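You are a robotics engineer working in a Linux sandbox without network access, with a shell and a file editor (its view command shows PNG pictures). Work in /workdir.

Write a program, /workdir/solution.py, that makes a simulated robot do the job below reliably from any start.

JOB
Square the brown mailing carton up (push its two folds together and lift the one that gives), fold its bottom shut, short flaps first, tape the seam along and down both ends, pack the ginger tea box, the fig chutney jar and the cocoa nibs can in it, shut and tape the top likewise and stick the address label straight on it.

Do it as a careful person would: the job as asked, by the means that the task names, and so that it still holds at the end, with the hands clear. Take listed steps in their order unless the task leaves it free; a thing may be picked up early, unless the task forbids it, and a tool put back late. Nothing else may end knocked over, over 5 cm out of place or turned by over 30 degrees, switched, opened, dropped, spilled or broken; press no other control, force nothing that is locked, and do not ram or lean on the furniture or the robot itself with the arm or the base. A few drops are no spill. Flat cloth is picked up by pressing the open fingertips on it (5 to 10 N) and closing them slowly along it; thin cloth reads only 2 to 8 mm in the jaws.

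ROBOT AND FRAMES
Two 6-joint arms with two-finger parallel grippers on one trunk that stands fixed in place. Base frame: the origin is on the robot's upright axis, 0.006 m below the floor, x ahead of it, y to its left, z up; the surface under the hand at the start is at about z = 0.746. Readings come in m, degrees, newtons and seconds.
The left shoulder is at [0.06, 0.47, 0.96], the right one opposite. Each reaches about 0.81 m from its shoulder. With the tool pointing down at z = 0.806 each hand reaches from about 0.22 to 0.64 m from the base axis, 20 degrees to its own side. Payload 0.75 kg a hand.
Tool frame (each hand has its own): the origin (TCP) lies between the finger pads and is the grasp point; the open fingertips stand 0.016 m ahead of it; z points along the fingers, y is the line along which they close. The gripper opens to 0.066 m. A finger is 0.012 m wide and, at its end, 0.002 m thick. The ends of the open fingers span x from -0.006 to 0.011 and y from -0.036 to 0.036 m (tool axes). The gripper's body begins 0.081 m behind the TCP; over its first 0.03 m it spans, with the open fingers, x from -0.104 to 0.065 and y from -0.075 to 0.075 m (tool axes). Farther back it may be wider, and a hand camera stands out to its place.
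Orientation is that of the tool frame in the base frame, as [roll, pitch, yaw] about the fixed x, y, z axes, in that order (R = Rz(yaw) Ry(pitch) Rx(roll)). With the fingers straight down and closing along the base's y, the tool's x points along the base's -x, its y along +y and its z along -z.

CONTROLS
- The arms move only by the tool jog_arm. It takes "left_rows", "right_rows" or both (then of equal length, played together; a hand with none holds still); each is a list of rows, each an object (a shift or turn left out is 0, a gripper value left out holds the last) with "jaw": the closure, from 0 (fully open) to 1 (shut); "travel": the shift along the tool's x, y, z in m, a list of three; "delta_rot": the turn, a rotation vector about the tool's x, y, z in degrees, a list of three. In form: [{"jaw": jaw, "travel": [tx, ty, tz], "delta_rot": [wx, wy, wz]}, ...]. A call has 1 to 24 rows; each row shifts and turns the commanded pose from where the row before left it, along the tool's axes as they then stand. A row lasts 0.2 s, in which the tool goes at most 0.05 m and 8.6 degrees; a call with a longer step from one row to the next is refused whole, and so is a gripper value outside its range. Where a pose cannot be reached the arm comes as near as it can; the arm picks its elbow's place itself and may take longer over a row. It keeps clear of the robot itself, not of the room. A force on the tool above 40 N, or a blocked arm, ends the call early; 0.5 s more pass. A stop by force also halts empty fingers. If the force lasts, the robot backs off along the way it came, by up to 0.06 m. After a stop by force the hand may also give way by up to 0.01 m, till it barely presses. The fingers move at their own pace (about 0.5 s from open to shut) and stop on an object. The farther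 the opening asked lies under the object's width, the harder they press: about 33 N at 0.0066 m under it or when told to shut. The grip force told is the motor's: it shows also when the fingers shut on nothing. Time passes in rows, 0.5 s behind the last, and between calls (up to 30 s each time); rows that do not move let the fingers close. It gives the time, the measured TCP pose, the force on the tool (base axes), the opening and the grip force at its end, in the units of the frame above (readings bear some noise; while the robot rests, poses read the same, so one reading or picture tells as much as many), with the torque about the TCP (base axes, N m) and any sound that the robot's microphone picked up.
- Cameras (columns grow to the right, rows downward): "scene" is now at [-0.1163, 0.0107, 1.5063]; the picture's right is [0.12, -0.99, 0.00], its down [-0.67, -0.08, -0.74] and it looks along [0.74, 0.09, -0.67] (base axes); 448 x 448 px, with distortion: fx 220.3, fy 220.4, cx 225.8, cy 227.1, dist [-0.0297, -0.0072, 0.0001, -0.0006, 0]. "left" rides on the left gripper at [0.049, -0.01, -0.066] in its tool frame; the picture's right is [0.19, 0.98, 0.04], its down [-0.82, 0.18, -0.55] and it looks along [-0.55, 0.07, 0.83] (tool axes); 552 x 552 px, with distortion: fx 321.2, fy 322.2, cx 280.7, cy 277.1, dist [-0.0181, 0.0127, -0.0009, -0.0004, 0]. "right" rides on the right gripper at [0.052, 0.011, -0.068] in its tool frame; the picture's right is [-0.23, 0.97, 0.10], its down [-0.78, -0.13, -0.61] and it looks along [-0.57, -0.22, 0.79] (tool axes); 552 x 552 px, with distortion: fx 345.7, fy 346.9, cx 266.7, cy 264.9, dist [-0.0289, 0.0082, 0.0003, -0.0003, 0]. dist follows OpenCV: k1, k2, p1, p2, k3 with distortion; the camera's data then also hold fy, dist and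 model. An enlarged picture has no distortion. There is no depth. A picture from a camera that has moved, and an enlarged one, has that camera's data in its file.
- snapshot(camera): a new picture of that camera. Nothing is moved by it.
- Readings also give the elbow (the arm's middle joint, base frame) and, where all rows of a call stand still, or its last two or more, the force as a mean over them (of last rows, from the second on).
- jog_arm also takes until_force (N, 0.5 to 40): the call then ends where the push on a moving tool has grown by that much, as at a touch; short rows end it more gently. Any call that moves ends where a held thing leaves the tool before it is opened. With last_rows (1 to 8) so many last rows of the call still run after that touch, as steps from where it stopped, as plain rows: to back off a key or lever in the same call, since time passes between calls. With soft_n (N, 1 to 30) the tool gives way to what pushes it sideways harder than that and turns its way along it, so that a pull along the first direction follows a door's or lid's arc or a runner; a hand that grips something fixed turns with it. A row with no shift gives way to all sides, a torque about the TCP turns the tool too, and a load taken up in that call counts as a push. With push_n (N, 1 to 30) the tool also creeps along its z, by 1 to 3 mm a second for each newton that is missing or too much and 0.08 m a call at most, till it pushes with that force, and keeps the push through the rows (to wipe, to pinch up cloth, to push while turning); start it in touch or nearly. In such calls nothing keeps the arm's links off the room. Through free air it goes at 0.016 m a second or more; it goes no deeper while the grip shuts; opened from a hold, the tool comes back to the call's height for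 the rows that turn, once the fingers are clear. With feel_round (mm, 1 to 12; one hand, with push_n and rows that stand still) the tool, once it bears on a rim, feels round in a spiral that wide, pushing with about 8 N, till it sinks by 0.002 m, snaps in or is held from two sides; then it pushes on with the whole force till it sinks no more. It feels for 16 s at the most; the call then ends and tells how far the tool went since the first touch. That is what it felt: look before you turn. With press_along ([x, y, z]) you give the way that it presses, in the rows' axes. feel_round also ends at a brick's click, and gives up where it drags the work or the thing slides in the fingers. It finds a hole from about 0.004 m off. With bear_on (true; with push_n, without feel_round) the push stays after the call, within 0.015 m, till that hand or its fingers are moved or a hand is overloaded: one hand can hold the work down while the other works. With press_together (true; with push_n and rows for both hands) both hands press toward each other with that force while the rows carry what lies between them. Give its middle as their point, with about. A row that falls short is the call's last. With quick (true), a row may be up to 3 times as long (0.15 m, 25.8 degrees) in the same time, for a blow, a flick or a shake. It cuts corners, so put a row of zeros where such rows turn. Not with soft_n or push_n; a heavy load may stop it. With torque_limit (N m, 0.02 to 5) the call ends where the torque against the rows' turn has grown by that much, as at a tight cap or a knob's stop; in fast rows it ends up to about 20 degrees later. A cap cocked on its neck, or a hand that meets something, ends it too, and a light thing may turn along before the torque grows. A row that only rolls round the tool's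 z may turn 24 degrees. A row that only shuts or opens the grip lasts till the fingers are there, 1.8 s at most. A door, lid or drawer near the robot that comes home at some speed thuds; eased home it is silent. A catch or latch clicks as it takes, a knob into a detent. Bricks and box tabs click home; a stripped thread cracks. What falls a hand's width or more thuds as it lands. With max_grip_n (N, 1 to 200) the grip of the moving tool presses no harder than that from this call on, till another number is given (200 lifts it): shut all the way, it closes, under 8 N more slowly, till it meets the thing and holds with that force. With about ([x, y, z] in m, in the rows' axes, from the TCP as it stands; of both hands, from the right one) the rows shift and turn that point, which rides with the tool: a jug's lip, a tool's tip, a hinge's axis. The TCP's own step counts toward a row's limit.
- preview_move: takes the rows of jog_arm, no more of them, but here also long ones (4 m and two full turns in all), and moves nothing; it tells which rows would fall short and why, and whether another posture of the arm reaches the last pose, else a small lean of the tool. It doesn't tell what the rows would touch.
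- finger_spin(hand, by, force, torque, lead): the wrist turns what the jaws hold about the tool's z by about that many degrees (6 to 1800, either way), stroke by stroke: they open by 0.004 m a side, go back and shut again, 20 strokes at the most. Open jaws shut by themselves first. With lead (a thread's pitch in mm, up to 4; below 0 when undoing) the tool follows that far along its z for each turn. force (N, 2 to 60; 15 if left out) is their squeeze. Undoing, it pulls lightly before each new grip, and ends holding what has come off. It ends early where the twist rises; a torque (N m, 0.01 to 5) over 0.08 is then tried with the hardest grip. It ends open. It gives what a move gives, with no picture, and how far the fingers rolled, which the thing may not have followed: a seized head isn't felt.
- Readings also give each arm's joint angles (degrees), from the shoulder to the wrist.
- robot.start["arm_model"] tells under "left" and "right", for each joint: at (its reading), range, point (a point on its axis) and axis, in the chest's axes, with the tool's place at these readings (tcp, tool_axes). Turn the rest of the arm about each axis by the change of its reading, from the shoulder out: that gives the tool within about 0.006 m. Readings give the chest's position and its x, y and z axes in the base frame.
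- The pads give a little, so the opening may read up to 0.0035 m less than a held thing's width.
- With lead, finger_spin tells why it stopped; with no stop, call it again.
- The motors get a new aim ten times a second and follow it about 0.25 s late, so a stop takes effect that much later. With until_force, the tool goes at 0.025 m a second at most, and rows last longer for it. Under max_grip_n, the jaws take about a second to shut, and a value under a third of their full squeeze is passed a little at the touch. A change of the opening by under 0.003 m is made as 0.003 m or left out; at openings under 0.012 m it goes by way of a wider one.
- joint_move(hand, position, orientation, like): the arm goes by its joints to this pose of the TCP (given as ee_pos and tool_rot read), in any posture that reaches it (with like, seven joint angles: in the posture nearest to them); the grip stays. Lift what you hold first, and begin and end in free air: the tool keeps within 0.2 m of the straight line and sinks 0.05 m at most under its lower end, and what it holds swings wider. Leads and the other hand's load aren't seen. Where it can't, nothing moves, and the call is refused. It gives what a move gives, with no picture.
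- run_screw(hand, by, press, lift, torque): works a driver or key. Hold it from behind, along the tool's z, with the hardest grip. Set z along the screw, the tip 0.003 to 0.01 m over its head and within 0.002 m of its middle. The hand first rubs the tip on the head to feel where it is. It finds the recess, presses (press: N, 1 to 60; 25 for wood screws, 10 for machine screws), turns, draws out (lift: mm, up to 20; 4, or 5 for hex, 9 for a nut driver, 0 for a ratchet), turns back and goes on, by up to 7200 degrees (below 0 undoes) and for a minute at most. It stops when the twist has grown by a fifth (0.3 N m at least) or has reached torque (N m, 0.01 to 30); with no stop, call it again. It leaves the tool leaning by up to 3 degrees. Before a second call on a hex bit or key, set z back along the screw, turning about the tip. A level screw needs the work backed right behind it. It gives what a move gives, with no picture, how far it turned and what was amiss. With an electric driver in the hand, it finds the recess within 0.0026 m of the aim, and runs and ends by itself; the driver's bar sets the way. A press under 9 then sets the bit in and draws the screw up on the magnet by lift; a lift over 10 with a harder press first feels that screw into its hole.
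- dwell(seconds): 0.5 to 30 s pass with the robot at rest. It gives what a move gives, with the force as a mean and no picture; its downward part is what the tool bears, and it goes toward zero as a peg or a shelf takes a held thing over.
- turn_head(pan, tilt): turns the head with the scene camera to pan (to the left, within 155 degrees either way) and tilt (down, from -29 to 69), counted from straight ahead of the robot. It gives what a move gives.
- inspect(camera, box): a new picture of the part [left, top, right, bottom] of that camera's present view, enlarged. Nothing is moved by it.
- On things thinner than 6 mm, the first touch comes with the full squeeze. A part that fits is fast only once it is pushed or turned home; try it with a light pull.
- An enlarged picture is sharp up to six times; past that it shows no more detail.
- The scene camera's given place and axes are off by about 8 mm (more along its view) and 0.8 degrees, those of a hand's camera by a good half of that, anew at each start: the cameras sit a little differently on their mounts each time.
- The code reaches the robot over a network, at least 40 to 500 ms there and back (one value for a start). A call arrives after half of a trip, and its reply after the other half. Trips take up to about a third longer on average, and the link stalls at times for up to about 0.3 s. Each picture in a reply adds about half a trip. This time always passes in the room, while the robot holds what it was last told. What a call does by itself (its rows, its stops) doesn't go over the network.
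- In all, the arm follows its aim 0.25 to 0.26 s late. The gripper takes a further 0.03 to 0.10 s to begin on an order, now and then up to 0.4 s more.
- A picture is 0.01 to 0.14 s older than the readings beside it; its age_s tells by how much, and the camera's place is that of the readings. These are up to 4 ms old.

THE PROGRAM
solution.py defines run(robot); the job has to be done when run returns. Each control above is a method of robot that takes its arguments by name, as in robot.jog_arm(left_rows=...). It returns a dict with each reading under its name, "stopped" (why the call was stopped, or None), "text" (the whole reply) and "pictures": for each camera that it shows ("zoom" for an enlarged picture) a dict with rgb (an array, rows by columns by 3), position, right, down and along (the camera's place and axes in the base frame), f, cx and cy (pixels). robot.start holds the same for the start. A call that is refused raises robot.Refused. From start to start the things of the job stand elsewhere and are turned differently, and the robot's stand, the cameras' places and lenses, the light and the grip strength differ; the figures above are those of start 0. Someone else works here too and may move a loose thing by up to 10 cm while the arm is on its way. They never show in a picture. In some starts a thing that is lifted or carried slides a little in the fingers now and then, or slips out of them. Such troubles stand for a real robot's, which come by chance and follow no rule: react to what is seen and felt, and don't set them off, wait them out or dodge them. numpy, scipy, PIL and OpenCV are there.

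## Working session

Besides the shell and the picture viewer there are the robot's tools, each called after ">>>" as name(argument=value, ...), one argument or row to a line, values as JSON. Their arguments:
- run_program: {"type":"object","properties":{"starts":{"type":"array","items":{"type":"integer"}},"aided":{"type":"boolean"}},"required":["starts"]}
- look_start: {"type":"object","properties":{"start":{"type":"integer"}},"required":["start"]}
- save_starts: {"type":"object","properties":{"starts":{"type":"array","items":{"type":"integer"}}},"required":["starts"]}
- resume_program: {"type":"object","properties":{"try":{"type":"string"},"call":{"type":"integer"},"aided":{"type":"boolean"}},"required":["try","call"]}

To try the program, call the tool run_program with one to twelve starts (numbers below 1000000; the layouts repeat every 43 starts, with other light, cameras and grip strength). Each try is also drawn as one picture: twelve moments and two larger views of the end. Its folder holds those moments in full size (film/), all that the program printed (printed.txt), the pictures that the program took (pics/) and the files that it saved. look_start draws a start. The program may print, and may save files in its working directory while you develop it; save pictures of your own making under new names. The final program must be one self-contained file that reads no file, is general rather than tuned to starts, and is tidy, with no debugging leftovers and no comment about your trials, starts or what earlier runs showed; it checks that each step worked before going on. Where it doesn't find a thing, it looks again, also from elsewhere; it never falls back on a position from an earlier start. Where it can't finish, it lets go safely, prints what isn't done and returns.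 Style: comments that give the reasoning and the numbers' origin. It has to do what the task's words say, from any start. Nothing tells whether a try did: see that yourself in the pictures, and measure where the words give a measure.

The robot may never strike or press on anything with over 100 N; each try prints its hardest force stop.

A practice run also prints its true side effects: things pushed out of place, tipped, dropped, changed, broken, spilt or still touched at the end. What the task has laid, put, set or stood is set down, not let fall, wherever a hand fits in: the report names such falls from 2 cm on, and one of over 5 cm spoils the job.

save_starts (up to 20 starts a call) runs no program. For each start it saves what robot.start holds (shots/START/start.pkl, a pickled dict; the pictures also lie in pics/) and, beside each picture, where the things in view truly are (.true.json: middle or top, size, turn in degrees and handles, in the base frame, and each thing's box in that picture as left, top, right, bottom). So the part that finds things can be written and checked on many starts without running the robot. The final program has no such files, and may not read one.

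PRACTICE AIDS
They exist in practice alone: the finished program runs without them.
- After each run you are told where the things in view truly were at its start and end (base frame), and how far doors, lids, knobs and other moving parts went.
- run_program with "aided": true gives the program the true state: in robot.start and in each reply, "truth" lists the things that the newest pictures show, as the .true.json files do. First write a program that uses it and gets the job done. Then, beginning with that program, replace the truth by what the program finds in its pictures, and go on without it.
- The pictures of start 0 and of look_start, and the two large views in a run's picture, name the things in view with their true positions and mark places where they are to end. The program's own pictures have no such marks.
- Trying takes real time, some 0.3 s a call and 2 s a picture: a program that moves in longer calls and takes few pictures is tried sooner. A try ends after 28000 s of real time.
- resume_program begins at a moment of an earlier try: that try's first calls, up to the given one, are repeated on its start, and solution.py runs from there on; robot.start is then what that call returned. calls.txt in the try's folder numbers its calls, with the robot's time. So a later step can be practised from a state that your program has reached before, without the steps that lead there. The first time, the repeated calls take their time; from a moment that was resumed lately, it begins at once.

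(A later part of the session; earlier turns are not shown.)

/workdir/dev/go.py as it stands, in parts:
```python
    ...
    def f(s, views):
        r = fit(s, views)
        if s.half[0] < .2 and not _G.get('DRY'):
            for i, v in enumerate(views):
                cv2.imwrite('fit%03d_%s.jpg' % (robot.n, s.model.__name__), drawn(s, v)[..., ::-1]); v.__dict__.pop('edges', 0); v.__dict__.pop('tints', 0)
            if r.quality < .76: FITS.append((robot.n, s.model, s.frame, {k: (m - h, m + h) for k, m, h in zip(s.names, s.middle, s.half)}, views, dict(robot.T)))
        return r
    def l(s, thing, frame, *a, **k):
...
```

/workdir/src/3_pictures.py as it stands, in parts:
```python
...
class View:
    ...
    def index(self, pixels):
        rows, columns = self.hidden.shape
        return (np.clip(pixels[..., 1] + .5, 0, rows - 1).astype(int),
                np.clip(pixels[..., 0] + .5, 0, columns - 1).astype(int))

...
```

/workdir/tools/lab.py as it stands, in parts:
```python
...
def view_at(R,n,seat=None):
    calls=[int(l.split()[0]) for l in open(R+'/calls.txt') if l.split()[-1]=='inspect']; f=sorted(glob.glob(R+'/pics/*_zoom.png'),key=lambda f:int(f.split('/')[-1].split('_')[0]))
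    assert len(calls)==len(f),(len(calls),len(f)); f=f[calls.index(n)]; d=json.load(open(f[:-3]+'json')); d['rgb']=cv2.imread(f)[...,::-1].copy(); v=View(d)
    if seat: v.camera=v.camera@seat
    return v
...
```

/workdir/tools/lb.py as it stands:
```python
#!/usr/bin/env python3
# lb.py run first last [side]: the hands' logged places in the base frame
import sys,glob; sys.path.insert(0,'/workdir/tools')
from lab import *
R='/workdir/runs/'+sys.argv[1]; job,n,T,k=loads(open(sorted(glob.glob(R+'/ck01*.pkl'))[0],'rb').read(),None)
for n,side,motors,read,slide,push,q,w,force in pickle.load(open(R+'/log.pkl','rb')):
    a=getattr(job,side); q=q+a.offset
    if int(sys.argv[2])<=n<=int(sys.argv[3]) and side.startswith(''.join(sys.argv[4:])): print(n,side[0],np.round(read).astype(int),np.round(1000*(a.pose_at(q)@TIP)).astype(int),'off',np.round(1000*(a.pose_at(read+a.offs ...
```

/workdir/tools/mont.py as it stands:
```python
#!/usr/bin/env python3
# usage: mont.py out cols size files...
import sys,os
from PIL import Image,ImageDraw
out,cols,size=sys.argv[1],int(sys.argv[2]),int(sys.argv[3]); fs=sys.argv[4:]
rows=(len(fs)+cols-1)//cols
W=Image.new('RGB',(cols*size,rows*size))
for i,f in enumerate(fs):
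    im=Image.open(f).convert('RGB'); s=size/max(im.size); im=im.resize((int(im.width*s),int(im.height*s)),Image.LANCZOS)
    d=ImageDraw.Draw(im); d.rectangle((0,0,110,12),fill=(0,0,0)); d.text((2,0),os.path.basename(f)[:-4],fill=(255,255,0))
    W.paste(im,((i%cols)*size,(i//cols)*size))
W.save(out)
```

>>> run_program(
  starts=[234,233,231,223,228,216,219,221,225,222],
  aided=true,
)

```text
start 234: the program ran to its end; ended at 1174 s after 465 calls; force stops 0; side effects: none; picture: runs/113_start234/film.png
truly, at the start (base frame, m): brown mailing carton middle [0.461, -0.109, 0.746], turned -83.0 degrees; ginger tea box middle [0.222, 0.075, 0.772], turned -75.0 degrees; brown mailing carton inside top [0.417, -0.115, 0.823], turned -83.0 degrees; fig chutney jar middle [0.374, 0.06, 0.777], turned -68.0 degrees; cocoa nibs can middle [0.301, 0.202, 0.78], turned -50.0 degrees; address label middle [0.461, 0.185, 0.819], turned -83.0 degrees; label feeder middle [0.487, 0.189, 0.782], turned -83.0 degrees; brown mailing carton left bottom flap middle [0.373, -0.085, 0.752], turned to 0.0 degrees (shut 90.0, open 0.0); brown mailing carton front bottom flap middle [0.373, -0.12, 0.746], turned to 0.0 degrees (shut 90.0, open 0.0); brown mailing carton back bottom flap middle [0.393, -0.269, 0.755], turned to 0.0 degrees (shut 90.0, open 0.0); brown mailing carton left wall middle [0.457, -0.074, 0.752], turned to 2.0 degrees (shut 90.0, open 0.0); brown mailing carton left top flap middle [0.541, -0.063, 0.752], turned to 0.0 degrees (shut 90.0, open 0.0); brown mailing carton back wall middle [0.481, -0.257, 0.755], turned to 178.0 degrees (shut 90.0, open 0.0); brown mailing carton front top flap middle [0.549, -0.097, 0.746], turned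 to 0.0 degrees (shut 90.0, open 0.0); brown mailing carton back top flap middle [0.569, -0.246, 0.755], turned to 0.0 degrees (shut 90.0, open 0.0); carton leaflet middle [0.736, -0.051, 0.877], turned -75.0 degrees
truly, at the end (base frame, m): brown mailing carton middle [0.44, -0.191, 0.796], turned -76.0 degrees; fig chutney jar middle [0.317, -0.203, 0.783], turned 177.0 degrees; cocoa nibs can middle [0.366, -0.167, 0.787], turned -56.0 degrees; address label middle [0.344, -0.214, 0.849], turned -166.0 degrees; label feeder middle [0.487, 0.189, 0.782], turned -83.0 degrees; red tape gun middle [0.493, -0.476, 0.773], turned 43.0 degrees
truly, parts that move: brown mailing carton left bottom flap turns from 90 (shut) to 0 (open) degrees: 0 at the start, 0 to 97.9 on the way, 89.7 at the end; brown mailing carton front bottom flap turns from 90 (shut) to 0 (open) degrees: 0 at the start, 0 to 90.3 on the way, 90 at the end; brown mailing carton back bottom flap turns from 90 (shut) to 0 (open) degrees: 0 at the start, 0 to 90.3 on the way, 90 at the end; brown mailing carton left wall turns from 90 (shut) to 0 (open) degrees: 2 at the start, 2 to 130.8 on the way, 88.8 at the end; brown mailing carton left top flap turns from 90 (shut) to 0 (open) degrees: 0 at the start, 0 to 93.1 on the way, 89.9 at the end; brown mailing carton back wall turns from 90 (shut) to 0 (open) degrees: 178 at the start, 49.2 to 178 on the way, 91.2 at the end; brown mailing carton front top flap turns from 90 (shut) to 0 (open) degrees: 0 at the start, 0 to 90.3 on the way, 90.2 at the end; brown mailing carton back top flap turns from 90 (shut) to 0 (open) degrees: 0 at the start, -0.1 to 90.6 on the way, 90.2 at the end
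The end

start 233: the program ran to its end; ended at 1149 s after 459 calls; force stops 0; side effects: none; picture: runs/113_start233/film.png
truly, at the start (base frame, m): brown mailing carton middle [0.461, -0.124, 0.733], turned -82.0 degrees; ginger tea box middle [0.249, 0.167, 0.76], turned -53.0 degrees; brown mailing carton inside top [0.417, -0.13, 0.809], turned -82.0 degrees; fig chutney jar middle [0.386, 0.117, 0.764], turned -69.0 degrees; cocoa nibs can middle [0.36, 0.197, 0.769], turned -66.0 degrees; address label middle [0.468, 0.205, 0.806], turned -74.0 degrees; brown mailing carton left bottom flap middle [0.372, -0.101, 0.739], turned to 0.0 degrees (shut 90.0, open 0.0); brown mailing carton front bottom flap middle [0.373, -0.137, 0.733], turned to 0.0 degrees (shut 90.0, open 0.0); brown mailing carton left wall middle [0.456, -0.089, 0.739], turned to 2.0 degrees (shut 90.0, open 0.0); brown mailing carton back bottom flap middle [0.395, -0.285, 0.742], turned to 0.0 degrees (shut 90.0, open 0.0); brown mailing carton back wall middle [0.483, -0.272, 0.742], turned to 178.0 degrees (shut 90.0, open 0.0); brown mailing carton left top flap middle [0.54, -0.077, 0.739], turned to 0.0 degrees (shut 90.0, open 0.0); brown mailing carton front top flap middle [0.549, -0.111, 0.733], turned to 0.0 degrees (shut 90.0, open 0.0); brown mailing carton back top flap middle [0.571, -0.259, 0.742], turned to 0.0 degrees (shut 90.0, open 0.0); red tape gun middle [0.521, -0.445, 0.76], turned 14.0 degrees; label feeder middle [0.493, 0.212, 0.768], turned -74.0 degrees
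truly, at the end (base frame, m): brown mailing carton middle [0.462, -0.17, 0.783], turned -69.0 degrees; ginger tea box middle [0.423, -0.218, 0.766], turned 7.0 degrees; fig chutney jar middle [0.344, -0.19, 0.77], turned -27.0 degrees; cocoa nibs can middle [0.389, -0.151, 0.776], turned 142.0 degrees; address label middle [0.371, -0.205, 0.836], turned -160.0 degrees; label feeder middle [0.493, 0.212, 0.768], turned -74.0 degrees
truly, parts that move: brown mailing carton left bottom flap turns from 90 (shut) to 0 (open) degrees: 0 at the start, 0 to 95.5 on the way, 89.7 at the end; brown mailing carton front bottom flap turns from 90 (shut) to 0 (open) degrees: 0 at the start, 0 to 90.3 on the way, 90 at the end; brown mailing carton left wall turns from 90 (shut) to 0 (open) degrees: 2 at the start, 2 to 134.7 on the way, 89.4 at the end; brown mailing carton back bottom flap turns from 90 (shut) to 0 (open) degrees: 0 at the start, 0 to 90.3 on the way, 90 at the end; brown mailing carton back wall turns from 90 (shut) to 0 (open) degrees: 178 at the start, 45.3 to 178 on the way, 90.6 at the end; brown mailing carton left top flap turns from 90 (shut) to 0 (open) degrees: 0 at the start, 0 to 94 on the way, 89.9 at the end; brown mailing carton front top flap turns from 90 (shut) to 0 (open) degrees: 0 at the start, -0.4 to 90.3 on the way, 90.2 at the end; brown mailing carton back top flap turns from 90 (shut) to 0 (open) degrees: 0 at the start, -0.4 to 90.3 on the way, 90.2 at the end
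The end

start 231: the program ran to its end; ended at 1325 s after 443 calls; force stops 0; side effects: none; picture: runs/113_start231/film.png
truly, at the start (base frame, m): brown mailing carton middle [0.44, -0.133, 0.739], turned -101.0 degrees; ginger tea box middle [0.271, 0.129, 0.766], turned -34.0 degrees; brown mailing carton inside top [0.396, -0.124, 0.815], turned -101.0 degrees; fig chutney jar middle [0.41, 0.119, 0.77], turned -80.0 degrees; cocoa nibs can middle [0.339, 0.207, 0.77], turned -114.0 degrees; address label middle [0.537, 0.135, 0.812], turned -70.0 degrees; brown mailing carton left bottom flap middle [0.363, -0.082, 0.745], turned to 0.0 degrees (shut 90.0, open 0.0); brown mailing carton front bottom flap middle [0.352, -0.116, 0.739], turned to 0.0 degrees (shut 90.0, open 0.0); brown mailing carton left wall middle [0.446, -0.098, 0.745], turned to 2.0 degrees (shut 90.0, open 0.0); brown mailing carton back bottom flap middle [0.324, -0.263, 0.748], turned to 0.0 degrees (shut 90.0, open 0.0); brown mailing carton back wall middle [0.412, -0.28, 0.748], turned to 178.0 degrees (shut 90.0, open 0.0); brown mailing carton left top flap middle [0.53, -0.114, 0.745], turned to 0.0 degrees (shut 90.0, open 0.0); brown mailing carton front top flap middle [0.527, -0.149, 0.739], turned to 0.0 degrees (shut 90.0, open 0.0); brown mailing carton back top flap middle [0.499, -0.296, 0.748], turned to 0.0 degrees (shut 90.0, open 0.0); label feeder middle [0.561, 0.144, 0.774], turned -70.0 degrees; carton leaflet middle [0.695, -0.222, 0.87], turned -92.0 degrees
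truly, at the end (base frame, m): brown mailing carton middle [0.441, -0.185, 0.789], turned -75.0 degrees; ginger tea box middle [0.394, -0.229, 0.772], turned 2.0 degrees; fig chutney jar middle [0.322, -0.196, 0.775], turned 44.0 degrees; cocoa nibs can middle [0.369, -0.159, 0.777], turned -126.0 degrees; address label middle [0.346, -0.213, 0.842], turned -165.0 degrees; red tape gun middle [0.431, -0.577, 0.766], turned -36.0 degrees
truly, parts that move: brown mailing carton left bottom flap turns from 90 (shut) to 0 (open) degrees: 0 at the start, 0 to 95.4 on the way, 89.7 at the end; brown mailing carton front bottom flap turns from 90 (shut) to 0 (open) degrees: 0 at the start, -0.8 to 90.3 on the way, 90 at the end; brown mailing carton left wall turns from 90 (shut) to 0 (open) degrees: 2 at the start, 2 to 130.7 on the way, 88.4 at the end; brown mailing carton back bottom flap turns from 90 (shut) to 0 (open) degrees: 0 at the start, -1.5 to 90.3 on the way, 90 at the end; brown mailing carton back wall turns from 90 (shut) to 0 (open) degrees: 178 at the start, 49.3 to 178 on the way, 91.6 at the end; brown mailing carton left top flap turns from 90 (shut) to 0 (open) degrees: 0 at the start, 0 to 92.7 on the way, 89.9 at the end; brown mailing carton front top flap turns from 90 (shut) to 0 (open) degrees: 0 at the start, -0.5 to 90.3 on the way, 90.2 at the end; brown mailing carton back top flap turns from 90 (shut) to 0 (open) degrees: 0 at the start, -0.5 to 90.3 on the way, 90.2 at the end
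The end

start 223: the program ran to its end; ended at 1387 s after 607 calls; force stops 0; side effects: none; picture: runs/113_start223/film.png
truly, at the start (base frame, m): brown mailing carton middle [0.426, -0.286, 0.742], turned -87.0 degrees; ginger tea box middle [0.343, 0.043, 0.77], turned -103.0 degrees; brown mailing carton inside top [0.381, -0.288, 0.819], turned -87.0 degrees; fig chutney jar middle [0.429, -0.023, 0.773], turned -105.0 degrees; cocoa nibs can middle [0.422, 0.106, 0.778], turned -110.0 degrees; address label middle [0.543, -0.006, 0.816], turned -99.0 degrees; brown mailing carton left bottom flap middle [0.339, -0.255, 0.749], turned to 0.0 degrees (shut 90.0, open 0.0); brown mailing carton front bottom flap middle [0.337, -0.29, 0.742], turned to 0.0 degrees (shut 90.0, open 0.0); brown mailing carton back bottom flap middle [0.345, -0.44, 0.751], turned to 0.0 degrees (shut 90.0, open 0.0); brown mailing carton left wall middle [0.424, -0.25, 0.749], turned to 2.0 degrees (shut 90.0, open 0.0); brown mailing carton back wall middle [0.433, -0.435, 0.751], turned to 178.0 degrees (shut 90.0, open 0.0); brown mailing carton left top flap middle [0.509, -0.246, 0.749], turned to 0.0 degrees (shut 90.0, open 0.0); brown mailing carton front top flap middle [0.515, -0.281, 0.742], turned to 0.0 degrees (shut 90.0, open 0.0); label feeder middle [0.569, -0.01, 0.778], turned -99.0 degrees; brown mailing carton back top flap middle [0.522, -0.431, 0.751], turned to 0.0 degrees (shut 90.0, open 0.0); red tape gun middle [0.406, -0.642, 0.769], turned 1.0 degrees
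truly, at the end (base frame, m): brown mailing carton middle [0.437, -0.189, 0.793], turned -73.0 degrees; ginger tea box middle [0.391, -0.234, 0.776], turned 4.0 degrees; brown mailing carton inside top [0.364, -0.211, 0.748], turned -73.0 degrees; fig chutney jar middle [0.311, -0.204, 0.779], turned 48.0 degrees; cocoa nibs can middle [0.364, -0.161, 0.785], turned -118.0 degrees; address label middle [0.347, -0.218, 0.845], turned -163.0 degrees; red tape gun middle [0.411, -0.646, 0.769], turned 2.0 degrees
truly, parts that move: brown mailing carton left bottom flap turns from 90 (shut) to 0 (open) degrees: 0 at the start, 0 to 97.2 on the way, 89.7 at the end; brown mailing carton front bottom flap turns from 90 (shut) to 0 (open) degrees: 0 at the start, -1.5 to 90.3 on the way, 90 at the end; brown mailing carton back bottom flap turns from 90 (shut) to 0 (open) degrees: 0 at the start, -1.5 to 90.3 on the way, 90 at the end; brown mailing carton left wall turns from 90 (shut) to 0 (open) degrees: 2 at the start, 2 to 129.7 on the way, 88.2 at the end; brown mailing carton back wall turns from 90 (shut) to 0 (open) degrees: 178 at the start, 50.3 to 178 on the way, 91.8 at the end; brown mailing carton left top flap turns from 90 (shut) to 0 (open) degrees: 0 at the start, 0 to 93 on the way, 89.9 at the end; brown mailing carton front top flap turns from 90 (shut) to 0 (open) degrees: 0 at the start, 0 to 90.3 on the way, 90.1 at the end; brown mailing carton back top flap turns from 90 (shut) to 0 (open) degrees: 0 at the start, 0 to 90.3 on the way, 90.2 at the end
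TROUBLE n=420 tape: the tape does not run along the seam and down both ends
Trying again, as the tape does not run along the seam and down both ends.
TROUBLE n=497 tape: the tape does not run along the seam and down both ends
Trying again, as the tape does not run along the seam and down both ends.
The end

start 228: the program ran to its end; ended at 1505 s after 568 calls; force stops 0; side effects: none; picture: runs/113_start228/film.png
truly, at the start (base frame, m): brown mailing carton middle [0.471, -0.222, 0.749], turned -104.0 degrees; ginger tea box middle [0.245, 0.085, 0.779], turned -78.0 degrees; brown mailing carton inside top [0.428, -0.211, 0.825], turned -104.0 degrees; fig chutney jar middle [0.371, -0.006, 0.78], turned -87.0 degrees; cocoa nibs can middle [0.335, 0.126, 0.786], turned -60.0 degrees; address label middle [0.485, 0.119, 0.822], turned -91.0 degrees; label feeder middle [0.511, 0.119, 0.784], turned -91.0 degrees; brown mailing carton left bottom flap middle [0.397, -0.167, 0.755], turned to 0.0 degrees (shut 90.0, open 0.0); brown mailing carton front bottom flap middle [0.385, -0.201, 0.749], turned to 0.0 degrees (shut 90.0, open 0.0); brown mailing carton back bottom flap middle [0.349, -0.346, 0.758], turned to 0.0 degrees (shut 90.0, open 0.0); brown mailing carton left wall middle [0.479, -0.188, 0.755], turned to 2.0 degrees (shut 90.0, open 0.0); brown mailing carton back wall middle [0.435, -0.367, 0.758], turned to 178.0 degrees (shut 90.0, open 0.0); brown mailing carton left top flap middle [0.562, -0.208, 0.755], turned to 0.0 degrees (shut 90.0, open 0.0); brown mailing carton front top flap middle [0.557, -0.243, 0.749], turned to 0.0 degrees (shut 90.0, open 0.0)
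truly, at the end (base frame, m): brown mailing carton middle [0.438, -0.186, 0.799], turned -71.0 degrees; ginger tea box middle [0.394, -0.233, 0.786], turned 5.0 degrees; fig chutney jar middle [0.326, -0.198, 0.786], turned 125.0 degrees; cocoa nibs can middle [0.371, -0.163, 0.793], turned -35.0 degrees; address label middle [0.35, -0.216, 0.852], turned -159.0 degrees; red tape gun middle [0.5, -0.579, 0.776], turned -10.0 degrees
truly, parts that move: brown mailing carton left bottom flap turns from 90 (shut) to 0 (open) degrees: 0 at the start, 0 to 94.7 on the way, 89.7 at the end; brown mailing carton front bottom flap turns from 90 (shut) to 0 (open) degrees: 0 at the start, 0 to 90.5 on the way, 90 at the end; brown mailing carton back bottom flap turns from 90 (shut) to 0 (open) degrees: 0 at the start, 0 to 90.3 on the way, 90 at the end; brown mailing carton left wall turns from 90 (shut) to 0 (open) degrees: 2 at the start, 2 to 130 on the way, 89.5 at the end; brown mailing carton back wall turns from 90 (shut) to 0 (open) degrees: 178 at the start, 50 to 178 on the way, 90.5 at the end; brown mailing carton left top flap turns from 90 (shut) to 0 (open) degrees: 0 at the start, 0 to 92.3 on the way, 89.9 at the end; brown mailing carton front top flap turns from 90 (shut) to 0 (open) degrees: 0 at the start, -0.4 to 90.3 on the way, 90.2 at the end; brown mailing carton right bottom flap turns from 90 (shut) to 0 (open) degrees: -0 at the start, -0 to 104.9 on the way, 89.7 at the end
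TROUBLE n=248 tape: the tape does not run along the seam and down both ends
Trying again, as the tape does not run along the seam and down both ends.
TROUBLE n=277 tape lay_strip: the tape does not stick
Trying again, as the tape does not stick.
The end

start 216: the program ran to its end; ended at 1164 s after 453 calls; force stops 0; side effects: none; picture: runs/113_start216/film.png
truly, at the start (base frame, m): brown mailing carton middle [0.405, -0.277, 0.744], turned -91.0 degrees; ginger tea box middle [0.296, 0.013, 0.774], turned -72.0 degrees; brown mailing carton inside top [0.36, -0.277, 0.821], turned -91.0 degrees; fig chutney jar middle [0.393, -0.051, 0.775], turned -123.0 degrees; cocoa nibs can middle [0.431, 0.078, 0.78], turned -90.0 degrees; address label middle [0.521, -0.009, 0.817], turned -107.0 degrees; label feeder middle [0.546, -0.017, 0.78], turned -107.0 degrees; brown mailing carton left bottom flap middle [0.32, -0.241, 0.751], turned to 0.0 degrees (shut 90.0, open 0.0); brown mailing carton back wall middle [0.403, -0.427, 0.753], turned to 178.0 degrees (shut 90.0, open 0.0); brown mailing carton back top flap middle [0.492, -0.428, 0.753], turned to 0.0 degrees (shut 90.0, open 0.0); brown mailing carton left wall middle [0.405, -0.242, 0.751], turned to 2.0 degrees (shut 90.0, open 0.0); brown mailing carton back bottom flap middle [0.314, -0.426, 0.753], turned to 0.3 degrees (shut 90.0, open 0.0); brown mailing carton front top flap middle [0.494, -0.278, 0.744], turned to 0.0 degrees (shut 90.0, open 0.0); brown mailing carton front bottom flap middle [0.316, -0.276, 0.744], turned to 0.0 degrees (shut 90.0, open 0.0); brown mailing carton left top flap middle [0.49, -0.243, 0.751], turned to 0.0 degrees (shut 90.0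, open 0.0); carton leaflet middle [0.701, -0.418, 0.875], turned -94.0 degrees
truly, at the end (base frame, m): brown mailing carton middle [0.42, -0.212, 0.795], turned -74.0 degrees; ginger tea box middle [0.369, -0.256, 0.78], turned 2.0 degrees; fig chutney jar middle [0.301, -0.22, 0.781], turned 92.0 degrees; cocoa nibs can middle [0.354, -0.184, 0.787], turned -66.0 degrees; address label middle [0.332, -0.237, 0.847], turned -161.0 degrees; red tape gun middle [0.359, -0.645, 0.771], turned -64.0 degrees; brown mailing carton right top flap middle [0.366, -0.304, 0.841], turned to 89.9 degrees (shut 90.0, open 0.0); brown mailing carton right wall middle [0.376, -0.341, 0.795], turned to 89.9 degrees (shut 90.0, open 0.0)
truly, parts that move: brown mailing carton left bottom flap turns from 90 (shut) to 0 (open) degrees: 0 at the start, 0 to 95.3 on the way, 89.7 at the end; brown mailing carton back wall turns from 90 (shut) to 0 (open) degrees: 178 at the start, 45 to 178 on the way, 90.1 at the end; brown mailing carton back top flap turns from 90 (shut) to 0 (open) degrees: 0 at the start, -0.7 to 90.3 on the way, 90.2 at the end; brown mailing carton left wall turns from 90 (shut) to 0 (open) degrees: 2 at the start, 2 to 135 on the way, 89.9 at the end; brown mailing carton back bottom flap turns from 90 (shut) to 0 (open) degrees: 0.3 at the start, 0.3 to 90.3 on the way, 90 at the end; brown mailing carton front top flap turns from 90 (shut) to 0 (open) degrees: 0 at the start, -0.1 to 90.3 on the way, 90.2 at the end; brown mailing carton front bottom flap turns from 90 (shut) to 0 (open) degrees: 0 at the start, 0 to 90.3 on the way, 90 at the end; brown mailing carton left top flap turns from 90 (shut) to 0 (open) degrees: 0 at the start, 0 to 94.1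 on the way, 89.9 at the end
The end

start 219: the program ran to its end; ended at 1183 s after 466 calls; force stops 0; side effects: none; picture: runs/113_start219/film.png
truly, at the start (base frame, m): brown mailing carton middle [0.481, -0.216, 0.746], turned -104.0 degrees; ginger tea box middle [0.374, 0.075, 0.774], turned -54.0 degrees; brown mailing carton inside top [0.438, -0.205, 0.822], turned -104.0 degrees; fig chutney jar middle [0.465, 0.042, 0.777], turned -108.0 degrees; cocoa nibs can middle [0.458, 0.189, 0.782], turned -136.0 degrees; address label middle [0.607, 0.073, 0.819], turned -76.0 degrees; brown mailing carton left bottom flap middle [0.407, -0.162, 0.752], turned to 0.0 degrees (shut 90.0, open 0.0); brown mailing carton front bottom flap middle [0.395, -0.195, 0.746], turned to 0.0 degrees (shut 90.0, open 0.0); brown mailing carton back bottom flap middle [0.359, -0.34, 0.755], turned to 0.0 degrees (shut 90.0, open 0.0); brown mailing carton left wall middle [0.49, -0.182, 0.752], turned to 2.0 degrees (shut 90.0, open 0.0); brown mailing carton back wall middle [0.445, -0.362, 0.755], turned to 178.0 degrees (shut 90.0, open 0.0); brown mailing carton left top flap middle [0.572, -0.203, 0.752], turned to 0.0 degrees (shut 90.0, open 0.0); brown mailing carton front top flap middle [0.568, -0.238, 0.746], turned to 0.0 degrees (shut 90.0, open 0.0); brown mailing carton back top flap middle [0.531, -0.383, 0.755], turned to 0.0 degrees (shut 90.0, open 0.0); label feeder middle [0.632, 0.079, 0.781], turned -76.0 degrees
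truly, at the end (base frame, m): brown mailing carton middle [0.451, -0.167, 0.796], turned -70.0 degrees; ginger tea box middle [0.409, -0.215, 0.781], turned -172.0 degrees; brown mailing carton inside top [0.379, -0.193, 0.752], turned -70.0 degrees; fig chutney jar middle [0.331, -0.189, 0.782], turned -100.0 degrees; cocoa nibs can middle [0.378, -0.145, 0.789], turned 12.0 degrees; address label middle [0.364, -0.2, 0.849], turned -159.0 degrees; red tape gun middle [0.395, -0.567, 0.773], turned -15.0 degrees
truly, parts that move: brown mailing carton left bottom flap turns from 90 (shut) to 0 (open) degrees: 0 at the start, 0 to 93.6 on the way, 89.7 at the end; brown mailing carton front bottom flap turns from 90 (shut) to 0 (open) degrees: 0 at the start, 0 to 90.1 on the way, 90 at the end; brown mailing carton back bottom flap turns from 90 (shut) to 0 (open) degrees: 0 at the start, 0 to 90.1 on the way, 90 at the end; brown mailing carton left wall turns from 90 (shut) to 0 (open) degrees: 2 at the start, 2 to 134.1 on the way, 88.8 at the end; brown mailing carton back wall turns from 90 (shut) to 0 (open) degrees: 178 at the start, 45.9 to 178 on the way, 91.2 at the end; brown mailing carton left top flap turns from 90 (shut) to 0 (open) degrees: 0 at the start, 0 to 94.2 on the way, 89.9 at the end; brown mailing carton front top flap turns from 90 (shut) to 0 (open) degrees: 0 at the start, -0.4 to 90.3 on the way, 90.2 at the end; brown mailing carton back top flap turns from 90 (shut) to 0 (open) degrees: 0 at the start, -0.2 to 90.3 on the way, 90.2 at the end
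The end

start 221: the program ran to its end; ended at 1330 s after 500 calls; force stops 0; side effects: none; picture: runs/113_start221/film.png
truly, at the start (base frame, m): brown mailing carton middle [0.374, -0.269, 0.743], turned -117.0 degrees; ginger tea box middle [0.236, -0.011, 0.77], turned -100.0 degrees; brown mailing carton inside top [0.334, -0.249, 0.82], turned -117.0 degrees; fig chutney jar middle [0.334, -0.039, 0.774], turned -111.0 degrees; cocoa nibs can middle [0.415, 0.044, 0.775], turned -113.0 degrees; address label middle [0.495, -0.046, 0.816], turned -88.0 degrees; brown mailing carton back wall middle [0.307, -0.403, 0.752], turned to 178.0 degrees (shut 90.0, open 0.0); brown mailing carton back bottom flap middle [0.227, -0.363, 0.752], turned to 0.0 degrees (shut 90.0, open 0.0); label feeder middle [0.521, -0.045, 0.779], turned -88.0 degrees; brown mailing carton back top flap middle [0.386, -0.443, 0.752], turned to 0.0 degrees (shut 90.0, open 0.0); brown mailing carton front bottom flap middle [0.295, -0.229, 0.743], turned to 0.0 degrees (shut 90.0, open 0.0); brown mailing carton left wall middle [0.39, -0.237, 0.749], turned to 2.0 degrees (shut 90.0, open 0.0); brown mailing carton left bottom flap middle [0.314, -0.199, 0.749], turned to 0.0 degrees (shut 90.0, open 0.0); brown mailing carton front top flap middle [0.453, -0.309, 0.743], turned to 0.0 degrees (shut 90.0, open 0.0); brown mailing carton left top flap middle [0.466, -0.275, 0.749], turned to 0.0 degrees (shut 90.0, open 0.0); carton leaflet middle [0.639, -0.461, 0.874], turned -101.0 degrees
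truly, at the end (base frame, m): brown mailing carton middle [0.427, -0.153, 0.793], turned -65.0 degrees; brown mailing carton inside top [0.358, -0.185, 0.749], turned -65.0 degrees; fig chutney jar middle [0.312, -0.19, 0.779], turned -29.0 degrees; cocoa nibs can middle [0.355, -0.137, 0.782], turned -62.0 degrees; address label middle [0.339, -0.195, 0.846], turned -155.0 degrees; red tape gun middle [0.275, -0.734, 0.77], turned 3.0 degrees
truly, parts that move: brown mailing carton back wall turns from 90 (shut) to 0 (open) degrees: 178 at the start, 45 to 178 on the way, 90.6 at the end; brown mailing carton back bottom flap turns from 90 (shut) to 0 (open) degrees: 0 at the start, 0 to 90.3 on the way, 90 at the end; brown mailing carton back top flap turns from 90 (shut) to 0 (open) degrees: 0 at the start, -3.4 to 90.3 on the way, 90.2 at the end; brown mailing carton front bottom flap turns from 90 (shut) to 0 (open) degrees: 0 at the start, 0 to 90.3 on the way, 90 at the end; brown mailing carton left wall turns from 90 (shut) to 0 (open) degrees: 2 at the start, 2 to 135 on the way, 89.4 at the end; brown mailing carton left bottom flap turns from 90 (shut) to 0 (open) degrees: 0 at the start, 0 to 94.4 on the way, 89.7 at the end; brown mailing carton front top flap turns from 90 (shut) to 0 (open) degrees: 0 at the start, -0.1 to 90.1 on the way, 90 at the end; brown mailing carton left top flap turns from 90 (shut) to 0 (open) degrees: 0 at the start, 0 to 90 on the way, 89.8 at the end
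TROUBLE n=440 label make_sure: the carton has been moved
Trying again, as the carton has been moved.
TROUBLE n=451 label: the label has stayed on the feeder
Trying again, as the label has stayed on the feeder.
TROUBLE n=476 label make_sure: the carton has been moved
Trying again, as the carton has been moved.
The end

start 225: the program ran to its end; ended at 1149 s after 448 calls; force stops 0; side effects: none; picture: runs/113_start225/film.png
truly, at the start (base frame, m): brown mailing carton middle [0.456, -0.216, 0.75], turned -102.0 degrees; ginger tea box middle [0.284, -0.028, 0.778], turned -121.0 degrees; brown mailing carton inside top [0.412, -0.206, 0.827], turned -102.0 degrees; fig chutney jar middle [0.372, 0.014, 0.782], turned -98.0 degrees; cocoa nibs can middle [0.399, 0.091, 0.785], turned -113.0 degrees; address label middle [0.505, 0.065, 0.824], turned -98.0 degrees; label feeder middle [0.531, 0.062, 0.786], turned -98.0 degrees; brown mailing carton left bottom flap middle [0.38, -0.164, 0.757], turned to 0.0 degrees (shut 90.0, open 0.0); brown mailing carton front bottom flap middle [0.369, -0.197, 0.75], turned to 0.0 degrees (shut 90.0, open 0.0); brown mailing carton left wall middle [0.463, -0.181, 0.757], turned to 2.0 degrees (shut 90.0, open 0.0); brown mailing carton back bottom flap middle [0.338, -0.344, 0.76], turned to 0.0 degrees (shut 90.0, open 0.0); brown mailing carton back wall middle [0.425, -0.362, 0.76], turned to 178.0 degrees (shut 90.0, open 0.0); brown mailing carton left top flap middle [0.546, -0.199, 0.757], turned to 0.0 degrees (shut 90.0, open 0.0); brown mailing carton front top flap middle [0.543, -0.234, 0.75], turned to 0.0 degrees (shut 90.0, open 0.0); brown mailing carton back top flap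 middle [0.512, -0.381, 0.76], turned to 0.0 degrees (shut 90.0, open 0.0)
truly, at the end (base frame, m): brown mailing carton middle [0.42, -0.189, 0.801], turned -74.0 degrees; ginger tea box middle [0.371, -0.229, 0.784], turned 2.0 degrees; fig chutney jar middle [0.299, -0.2, 0.787], turned 86.0 degrees; cocoa nibs can middle [0.351, -0.164, 0.792], turned -1.0 degrees; address label middle [0.329, -0.215, 0.854], turned -165.0 degrees; red tape gun middle [0.4, -0.592, 0.778], turned -31.0 degrees
truly, parts that move: brown mailing carton left bottom flap turns from 90 (shut) to 0 (open) degrees: 0 at the start, 0 to 93.5 on the way, 89.7 at the end; brown mailing carton front bottom flap turns from 90 (shut) to 0 (open) degrees: 0 at the start, 0 to 90.3 on the way, 90 at the end; brown mailing carton left wall turns from 90 (shut) to 0 (open) degrees: 2 at the start, 2 to 134.3 on the way, 89.9 at the end; brown mailing carton back bottom flap turns from 90 (shut) to 0 (open) degrees: 0 at the start, 0 to 90.3 on the way, 90 at the end; brown mailing carton back wall turns from 90 (shut) to 0 (open) degrees: 178 at the start, 45.7 to 178 on the way, 90.1 at the end; brown mailing carton left top flap turns from 90 (shut) to 0 (open) degrees: 0 at the start, 0 to 96.5 on the way, 89.9 at the end; brown mailing carton front top flap turns from 90 (shut) to 0 (open) degrees: 0 at the start, -0.2 to 90.3 on the way, 90.2 at the end; brown mailing carton back top flap turns from 90 (shut) to 0 (open) degrees: 0 at the start, -0.7 to 90.3 on the way, 90.2 at the end
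The end

start 222: the program ran to its end; ended at 924 s after 483 calls; force stops 0; side effects: none; picture: runs/113_start222/film.png
truly, at the start (base frame, m): brown mailing carton middle [0.357, -0.229, 0.748], turned -100.0 degrees; ginger tea box middle [0.3, 0.059, 0.775], turned 54.0 degrees; brown mailing carton inside top [0.313, -0.221, 0.825], turned -100.0 degrees; fig chutney jar middle [0.397, -0.012, 0.78], turned -106.0 degrees; cocoa nibs can middle [0.397, 0.07, 0.782], turned -91.0 degrees; address label middle [0.55, 0.031, 0.822], turned -98.0 degrees; brown mailing carton back top flap middle [0.419, -0.391, 0.758], turned to 0.0 degrees (shut 90.0, open 0.0); brown mailing carton back wall middle [0.332, -0.376, 0.758], turned to 178.0 degrees (shut 90.0, open 0.0); carton leaflet middle [0.67, -0.384, 0.879], turned -108.0 degrees; brown mailing carton front top flap middle [0.444, -0.243, 0.748], turned to 0.0 degrees (shut 90.0, open 0.0); brown mailing carton back bottom flap middle [0.244, -0.362, 0.758], turned to 0.0 degrees (shut 90.0, open 0.0); brown mailing carton left top flap middle [0.446, -0.208, 0.755], turned to 0.0 degrees (shut 90.0, open 0.0); brown mailing carton left wall middle [0.362, -0.194, 0.755], turned to 2.0 degrees (shut 90.0, open 0.0); brown mailing carton left bottom flap middle [0.279, -0.18, 0.755], turned to 0.0 degrees (shut 90.0, open 0.0); brown mailing carton front bottom flap middle [0.269, -0.214, 0.748], turned to 0.0 degrees (shut 90.0, open 0.0); red tape gun middle [0.243, -0.637, 0.776], turned -6.0 degrees
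truly, at the end (base frame, m): brown mailing carton middle [0.282, -0.242, 0.873], turned -77.0 degrees; ginger tea box middle [0.562, -0.162, 0.775], turned 32.0 degrees; brown mailing carton inside top [0.356, -0.224, 0.918], turned -77.0 degrees; fig chutney jar middle [0.44, 0.083, 0.78], turned 41.0 degrees; cocoa nibs can middle [0.545, -0.3, 0.782], turned -132.0 degrees; address label middle [0.55, 0.031, 0.822], turned -98.0 degrees; red tape gun middle [0.498, -0.678, 0.796], turned 94.0 degrees
truly, parts that move: brown mailing carton back top flap turns from 90 (shut) to 0 (open) degrees: 0 at the start, -0.2 to 3.5 on the way, 0.5 at the end; brown mailing carton back wall turns from 90 (shut) to 0 (open) degrees: 178 at the start, 46.5 to 178 on the way, 90.1 at the end; brown mailing carton front top flap turns from 90 (shut) to 0 (open) degrees: 0 at the start, 0 to 3.4 on the way, 0.7 at the end; brown mailing carton back bottom flap turns from 90 (shut) to 0 (open) degrees: 0 at the start, 0 to 90.3 on the way, 90.2 at the end; brown mailing carton left top flap turns from 90 (shut) to 0 (open) degrees: 0 at the start, 0 to 0 on the way, -0 at the end; brown mailing carton left wall turns from 90 (shut) to 0 (open) degrees: 2 at the start, 2 to 133.5 on the way, 89.9 at the end; brown mailing carton left bottom flap turns from 90 (shut) to 0 (open) degrees: 0 at the start, 0 to 94.8 on the way, 89.9 at the end; brown mailing carton front bottom flap turns from 90 (shut) to 0 (open) degrees: 0 at the start, 0 to 90.3 on the way, 90.2 at the end
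Trying again, as a move was stopped: stopped in row 10 (right hand): the held thing left the tool; the commanded pose is now the measured one.
Trying again, as the tape gun is not to be seen as it should be.
Trying again, as the tape gun is not to be seen as it should be.
Trying again, as the tape gun is not to be seen as it should be.
TROUBLE n=348 tape persist return_gun find: the tape gun is not to be seen as it should be
Trying again, as the tape gun is not to be seen as it should be.
TROUBLE n=390 tape take_gun hover find: the tape gun is not to be seen as it should be
Trying again, as the tape gun is not to be seen as it should be.
TROUBLE n=421 tape take_gun hover find: the tape gun is not to be seen as it should be
Trying again, as the tape gun is not to be seen as it should be.
TROUBLE n=452 tape take_gun hover find: the tape gun is not to be seen as it should be
Trying again, as the tape gun is not to be seen as it should be.
TROUBLE n=483 tape take_gun hover find: the tape gun is not to be seen as it should be
Stopped in 4 tape the bottom
```

```bash
cd /workdir && grep -n -B22 -A16 "TXT.*held thing left" runs/113_start222/log.txt | grep -v "true tilt\|Trying\|heard: rip\|felt" | cut -c1-170; grep gauge: runs/113_start222/log.txt | cut -c1-130; ls runs/113_start222/film
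```

```text
85-      at h[11  2 -2] slope 43 side 1 roller [-121   16  129] wall [-111   -1]
87-      at h[11  3 -3] slope 43 side 1 roller [-121   14  128] wall [-111   -1]
89-      at h[11  4 -3] slope 44 side 1 roller [-121   13  128] wall [-111   -1]
91-      at h[11  3 -2] slope 43 side 1 roller [-119   14  129] wall [-111   -1]
93-      at h[12  5 -3] slope 44 side 0 roller [-119   11  125] wall [-111   -1]
95-      at h[12  5 -3] slope 44 side 0 roller [-117    9  128] wall [-111   -1]
97-      at h[12  5 -3] slope 43 side -1 roller [-116    6  128] wall [-111   -1]
99-   TXT 217 heard: snap, rip
100-      at h[12  5 -3] slope 43 side -2 roller [-116    0  107] wall [-111   -1]
102-  224 rolled [-114    9  142] harder None h[12  6 -2] slope 74 side 1 roller [-144   11  111] wall [-110   -1] w24.8
103-   TXT 225 heard: snap
104-  230 gauge: roller moved [15  0 -9] lean 38 | grip 24.9 true h[ 8  2 -3] slope 112 side -1 roller [188 -38 175] wall [-111   -2]
105-   TXT 231 heard: thud
106:   TXT 231 stopped in row 10 (right hand): the held thing left the tool; the commanded pose is now the measured one
108-  239 look tape_gun q0.04 (0.242 -0.618 0) moved [ 2 19]  err [-256   60] 86 
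109-  240 look tape_gun q0.28 (0.304 -0.562 26) moved [64 75]  err [-194  116] -68 
110-  241 look tape_gun q0.27 (0.310 -0.537 33) moved [ 6 25]  err [-188  141] -61 
111-  244 look tape_gun q0.04 (0.237 -0.617 -2) moved [-3 20]  err [-261   61] 84 
112-  245 look tape_gun q0.26 (0.304 -0.564 26) moved [64 73]  err [-194  114] -68 
113-  246 look tape_gun q0.29 (0.312 -0.538 34) moved [ 8 26]  err [-186  140] -60 
114-  250 look tape_gun q0.39 (0.388 -0.614 79) moved [10 -7]  err [-110   64] -15 
115-  251 look tape_gun q0.28 (0.671 -0.086 -93) moved [ 15 -22]  err [173 592] -7 
116-  252 look tape_gun q0.29 (0.625 -0.060 -94) moved [-15  -1]  err [127 618] -8 
117-  254 look tape_gun(hand) q0.43 (0.458 -0.677 45) moved [ 81 -70]  err [-40   1] -49 
118-  257 look tape_gun(hand) q0.43 (0.607 -0.160 137) moved [-48 -97]  err [109 518] 43 
119-  260 look tape_gun(hand) q0.44 (0.608 -0.161 137) moved [ -31 -101]  err [110 517] 43 
121-  268 look tape_gun q0.02 (0.240 -0.621 -2) moved [ 0 16]  err [-258   57] 84 
122-  269 look tape_gun q0.23 (0.304 -0.560 25) moved [63 77]  err [-194  118] -69 
  172 gauge: roller moved [ 11   0 -10] lean 38 | grip 27.3 true h[ 5  2 -3] slope 113 side 0 roller [185 -26 172] wall [-111    0
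  230 gauge: roller moved [15  0 -9] lean 38 | grip 24.9 true h[ 8  2 -3] slope 112 side -1 roller [188 -38 175] wall [-111   -2]
00_0s.png
01_38s.png
02_66s.png
03_115s.png
04_162s.png
05_233s.png
06_289s.png
07_402s.png
08_502s.png
09_699s.png
10_821s.png
11_924s.png
```

```bash
cd /workdir; awk '/== 4/,/ 239 look/' runs/113_start222/log.txt | grep -v "true tilt\|Trying" | tr '\n' '~' | sed 's/~ *\([0-9]* felt\)/ \1/g; s/~ *TXT [0-9]* heard//g' | tr '~' '\n' | cut -c1-150; tools/lb.py 113_start222 216 233 r; python3 - <<'E'
import glob
R='runs/113_start222'
calls=[int(l.split()[0]) for l in open(R+'/calls.txt') if l.split()[-1]=='inspect']; f=sorted(glob.glob(R+'/pics/*_zoom.png'),key=lambda f:int(f.split('/')[-1].split('_')[0]))
import os; os.system('tools/mont.py /tmp/m.png 3 448 '+' '.join(f[calls.index(n)] for n in (172,224,230))+' '+R+'/fit250_tape_gun.jpg '+R+'/fit254_tape_gun.jpg '+R+'/film/11_924s.png')
E
```

```text
== 4 tape the bottom n=161 t=409
  162 look standing_carton q0.81 (0.353 -0.211 -75) moved [-1  0] skew=92.4 near=47.7 far=38.4
  164 look tape_gun(hand) q0.85 (0.240 -0.637 -5) moved [0 2]  err [-3  0] 1 
  165 grip right off [0 1 2] width 22.8
  172 gauge: roller moved [ 11   0 -10] lean 38 | grip 27.3 true h[ 5  2 -3] slope 113 side 0 roller [185 -26 172] wall [-111    0]
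  174 look standing_carton q0.79 (0.353 -0.211 -75) moved [0 0] skew=92.4 near=48.8 far=72.9
  175 enter right -0.000 #3 [  32.  -28.  114.  -31.   49. -160.] ['tape', 'lay_strip']: rip
  181 rolled [101   0 146] harder 1 h[ 8 -2 -2] slope 81 side 3 roller [125  10 143] wall [-111   -1] w23.2: snap, rip, rip: rip
  184 rolled [ 51  -1 200] harder 1 h[ 9  2 -1] slope 84 side 6 roller [ 54  15 192] wall [-111   -1] w21.6: rip
  186 rolled [ 16   0 200] harder 1 h[ 9  1 -2] slope 82 side 5 roller [ 19  15 192] wall [-111   -1] w21.6: rip, rip
  192 rolled [-21   2 199] harder 1 h[ 9  1 -2] slope 76 side 5 roller [-14  15 192] wall [-111   -1] w21.6: rip
  194 rolled [-55   1 196] harder 1 h[ 9 -1 -1] slope 68 side 5 roller [-37  14 195] wall [-111   -1] w22.5: rip, rip
  196 rolled [-94  -2 190] harder 1 h[ 9 -3 -2] slope 61 side 5 roller [-68  13 196] wall [-111   -1] w23.5: rip
  198 rolled [-130   -2  187] harder 1 h[ 8 -2 -2] slope 57 side 5 roller [-104   13  195] wall [-111   -1] w23.5
      at h[11  3 -2] slope 44 side 1 roller [-121   15  147] wall [-111   -1] 202 felt 2.7
      at h[11  2 -2] slope 43 side 1 roller [-121   16  129] wall [-111   -1] 204 felt 1.6
      at h[11  3 -3] slope 43 side 1 roller [-121   14  128] wall [-111   -1] 206 felt 2.9
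      at h[11  4 -3] slope 44 side 1 roller [-121   13  128] wall [-111   -1] 208 felt 2.4
      at h[11  3 -2] slope 43 side 1 roller [-119   14  129] wall [-111   -1] 210 felt 3.0
      at h[12  5 -3] slope 44 side 0 roller [-119   11  125] wall [-111   -1] 212 felt 2.9
      at h[12  5 -3] slope 44 side 0 roller [-117    9  128] wall [-111   -1] 214 felt 2.3
      at h[12  5 -3] slope 43 side -1 roller [-116    6  128] wall [-111   -1] 216 felt 3.7: snap, rip
      at h[12  5 -3] slope 43 side -2 roller [-116    0  107] wall [-111   -1] 218 felt 1.6
  224 rolled [-114    9  142] harder None h[12  6 -2] slope 74 side 1 roller [-144   11  111] wall [-110   -1] w24.8: snap
  230 gauge: roller moved [15  0 -9] lean 38 | grip 24.9 true h[ 8  2 -3] slope 112 side -1 roller [188 -38 175] wall [-111   -2]: thud
   TXT 231 stopped in row 10 (right hand): the held thing left the tool; the commanded pose is now the measured one
  239 look tape_gun q0.04 (0.242 -0.618 0) moved [ 2 19]  err [-256   60] 86 
217 r [  83   48   42  -64   99 -153] [ 319   41 1027] off [-4 -2 -2] P [ 1 -2  0] F [ 2 29 -2]
219 r [  78   20   76  -56   80 -124] [ 339  -30 1064] off [-4 -2  8] P [ 1 -3  0] F [ 0 22  5]
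220 r [  78   19   77  -56   80 -123] [ 339  -31 1064] off [-5 -2  8] P [ 1 -4  0] F [-1 23  5]
221 r [  78   19   77  -56   80 -123] [ 339  -32 1064] off [-5 -2 10] P [ 1 -4  0] F [ 0 24  6]
222 r [  78   19   78  -56   80 -123] [ 340  -33 1064] off [-6 -2 11] P [ 1 -4  0] F [ 0 24  6]
223 r [  78   18   78  -56   80 -123] [ 340  -35 1064] off [-6 -2 11] P [ 1 -5  0] F [-1 25  7]
226 r [  45  -24  106  -36   58 -150] [ 397 -288 1172] off [ 0  3 -2] P [0 0 0] F [6 9 3]
229 r [ -32  -19  117 -124  -66  -58] [ 422 -496 1101] off [ 0 -1 -1] P [0 0 0] F [2 0 0]
231 r [ -34  -19  118 -109  -51  -56] [ 464 -542 1141] off [0 0 0] P [0 0 0] F [ 3 -2  2]
232 r [ -38  -22  111 -113  -58  -46] [ 447 -549 1188] off [-2  0 10] P [0 0 0] F [ 2  1 -7]
```

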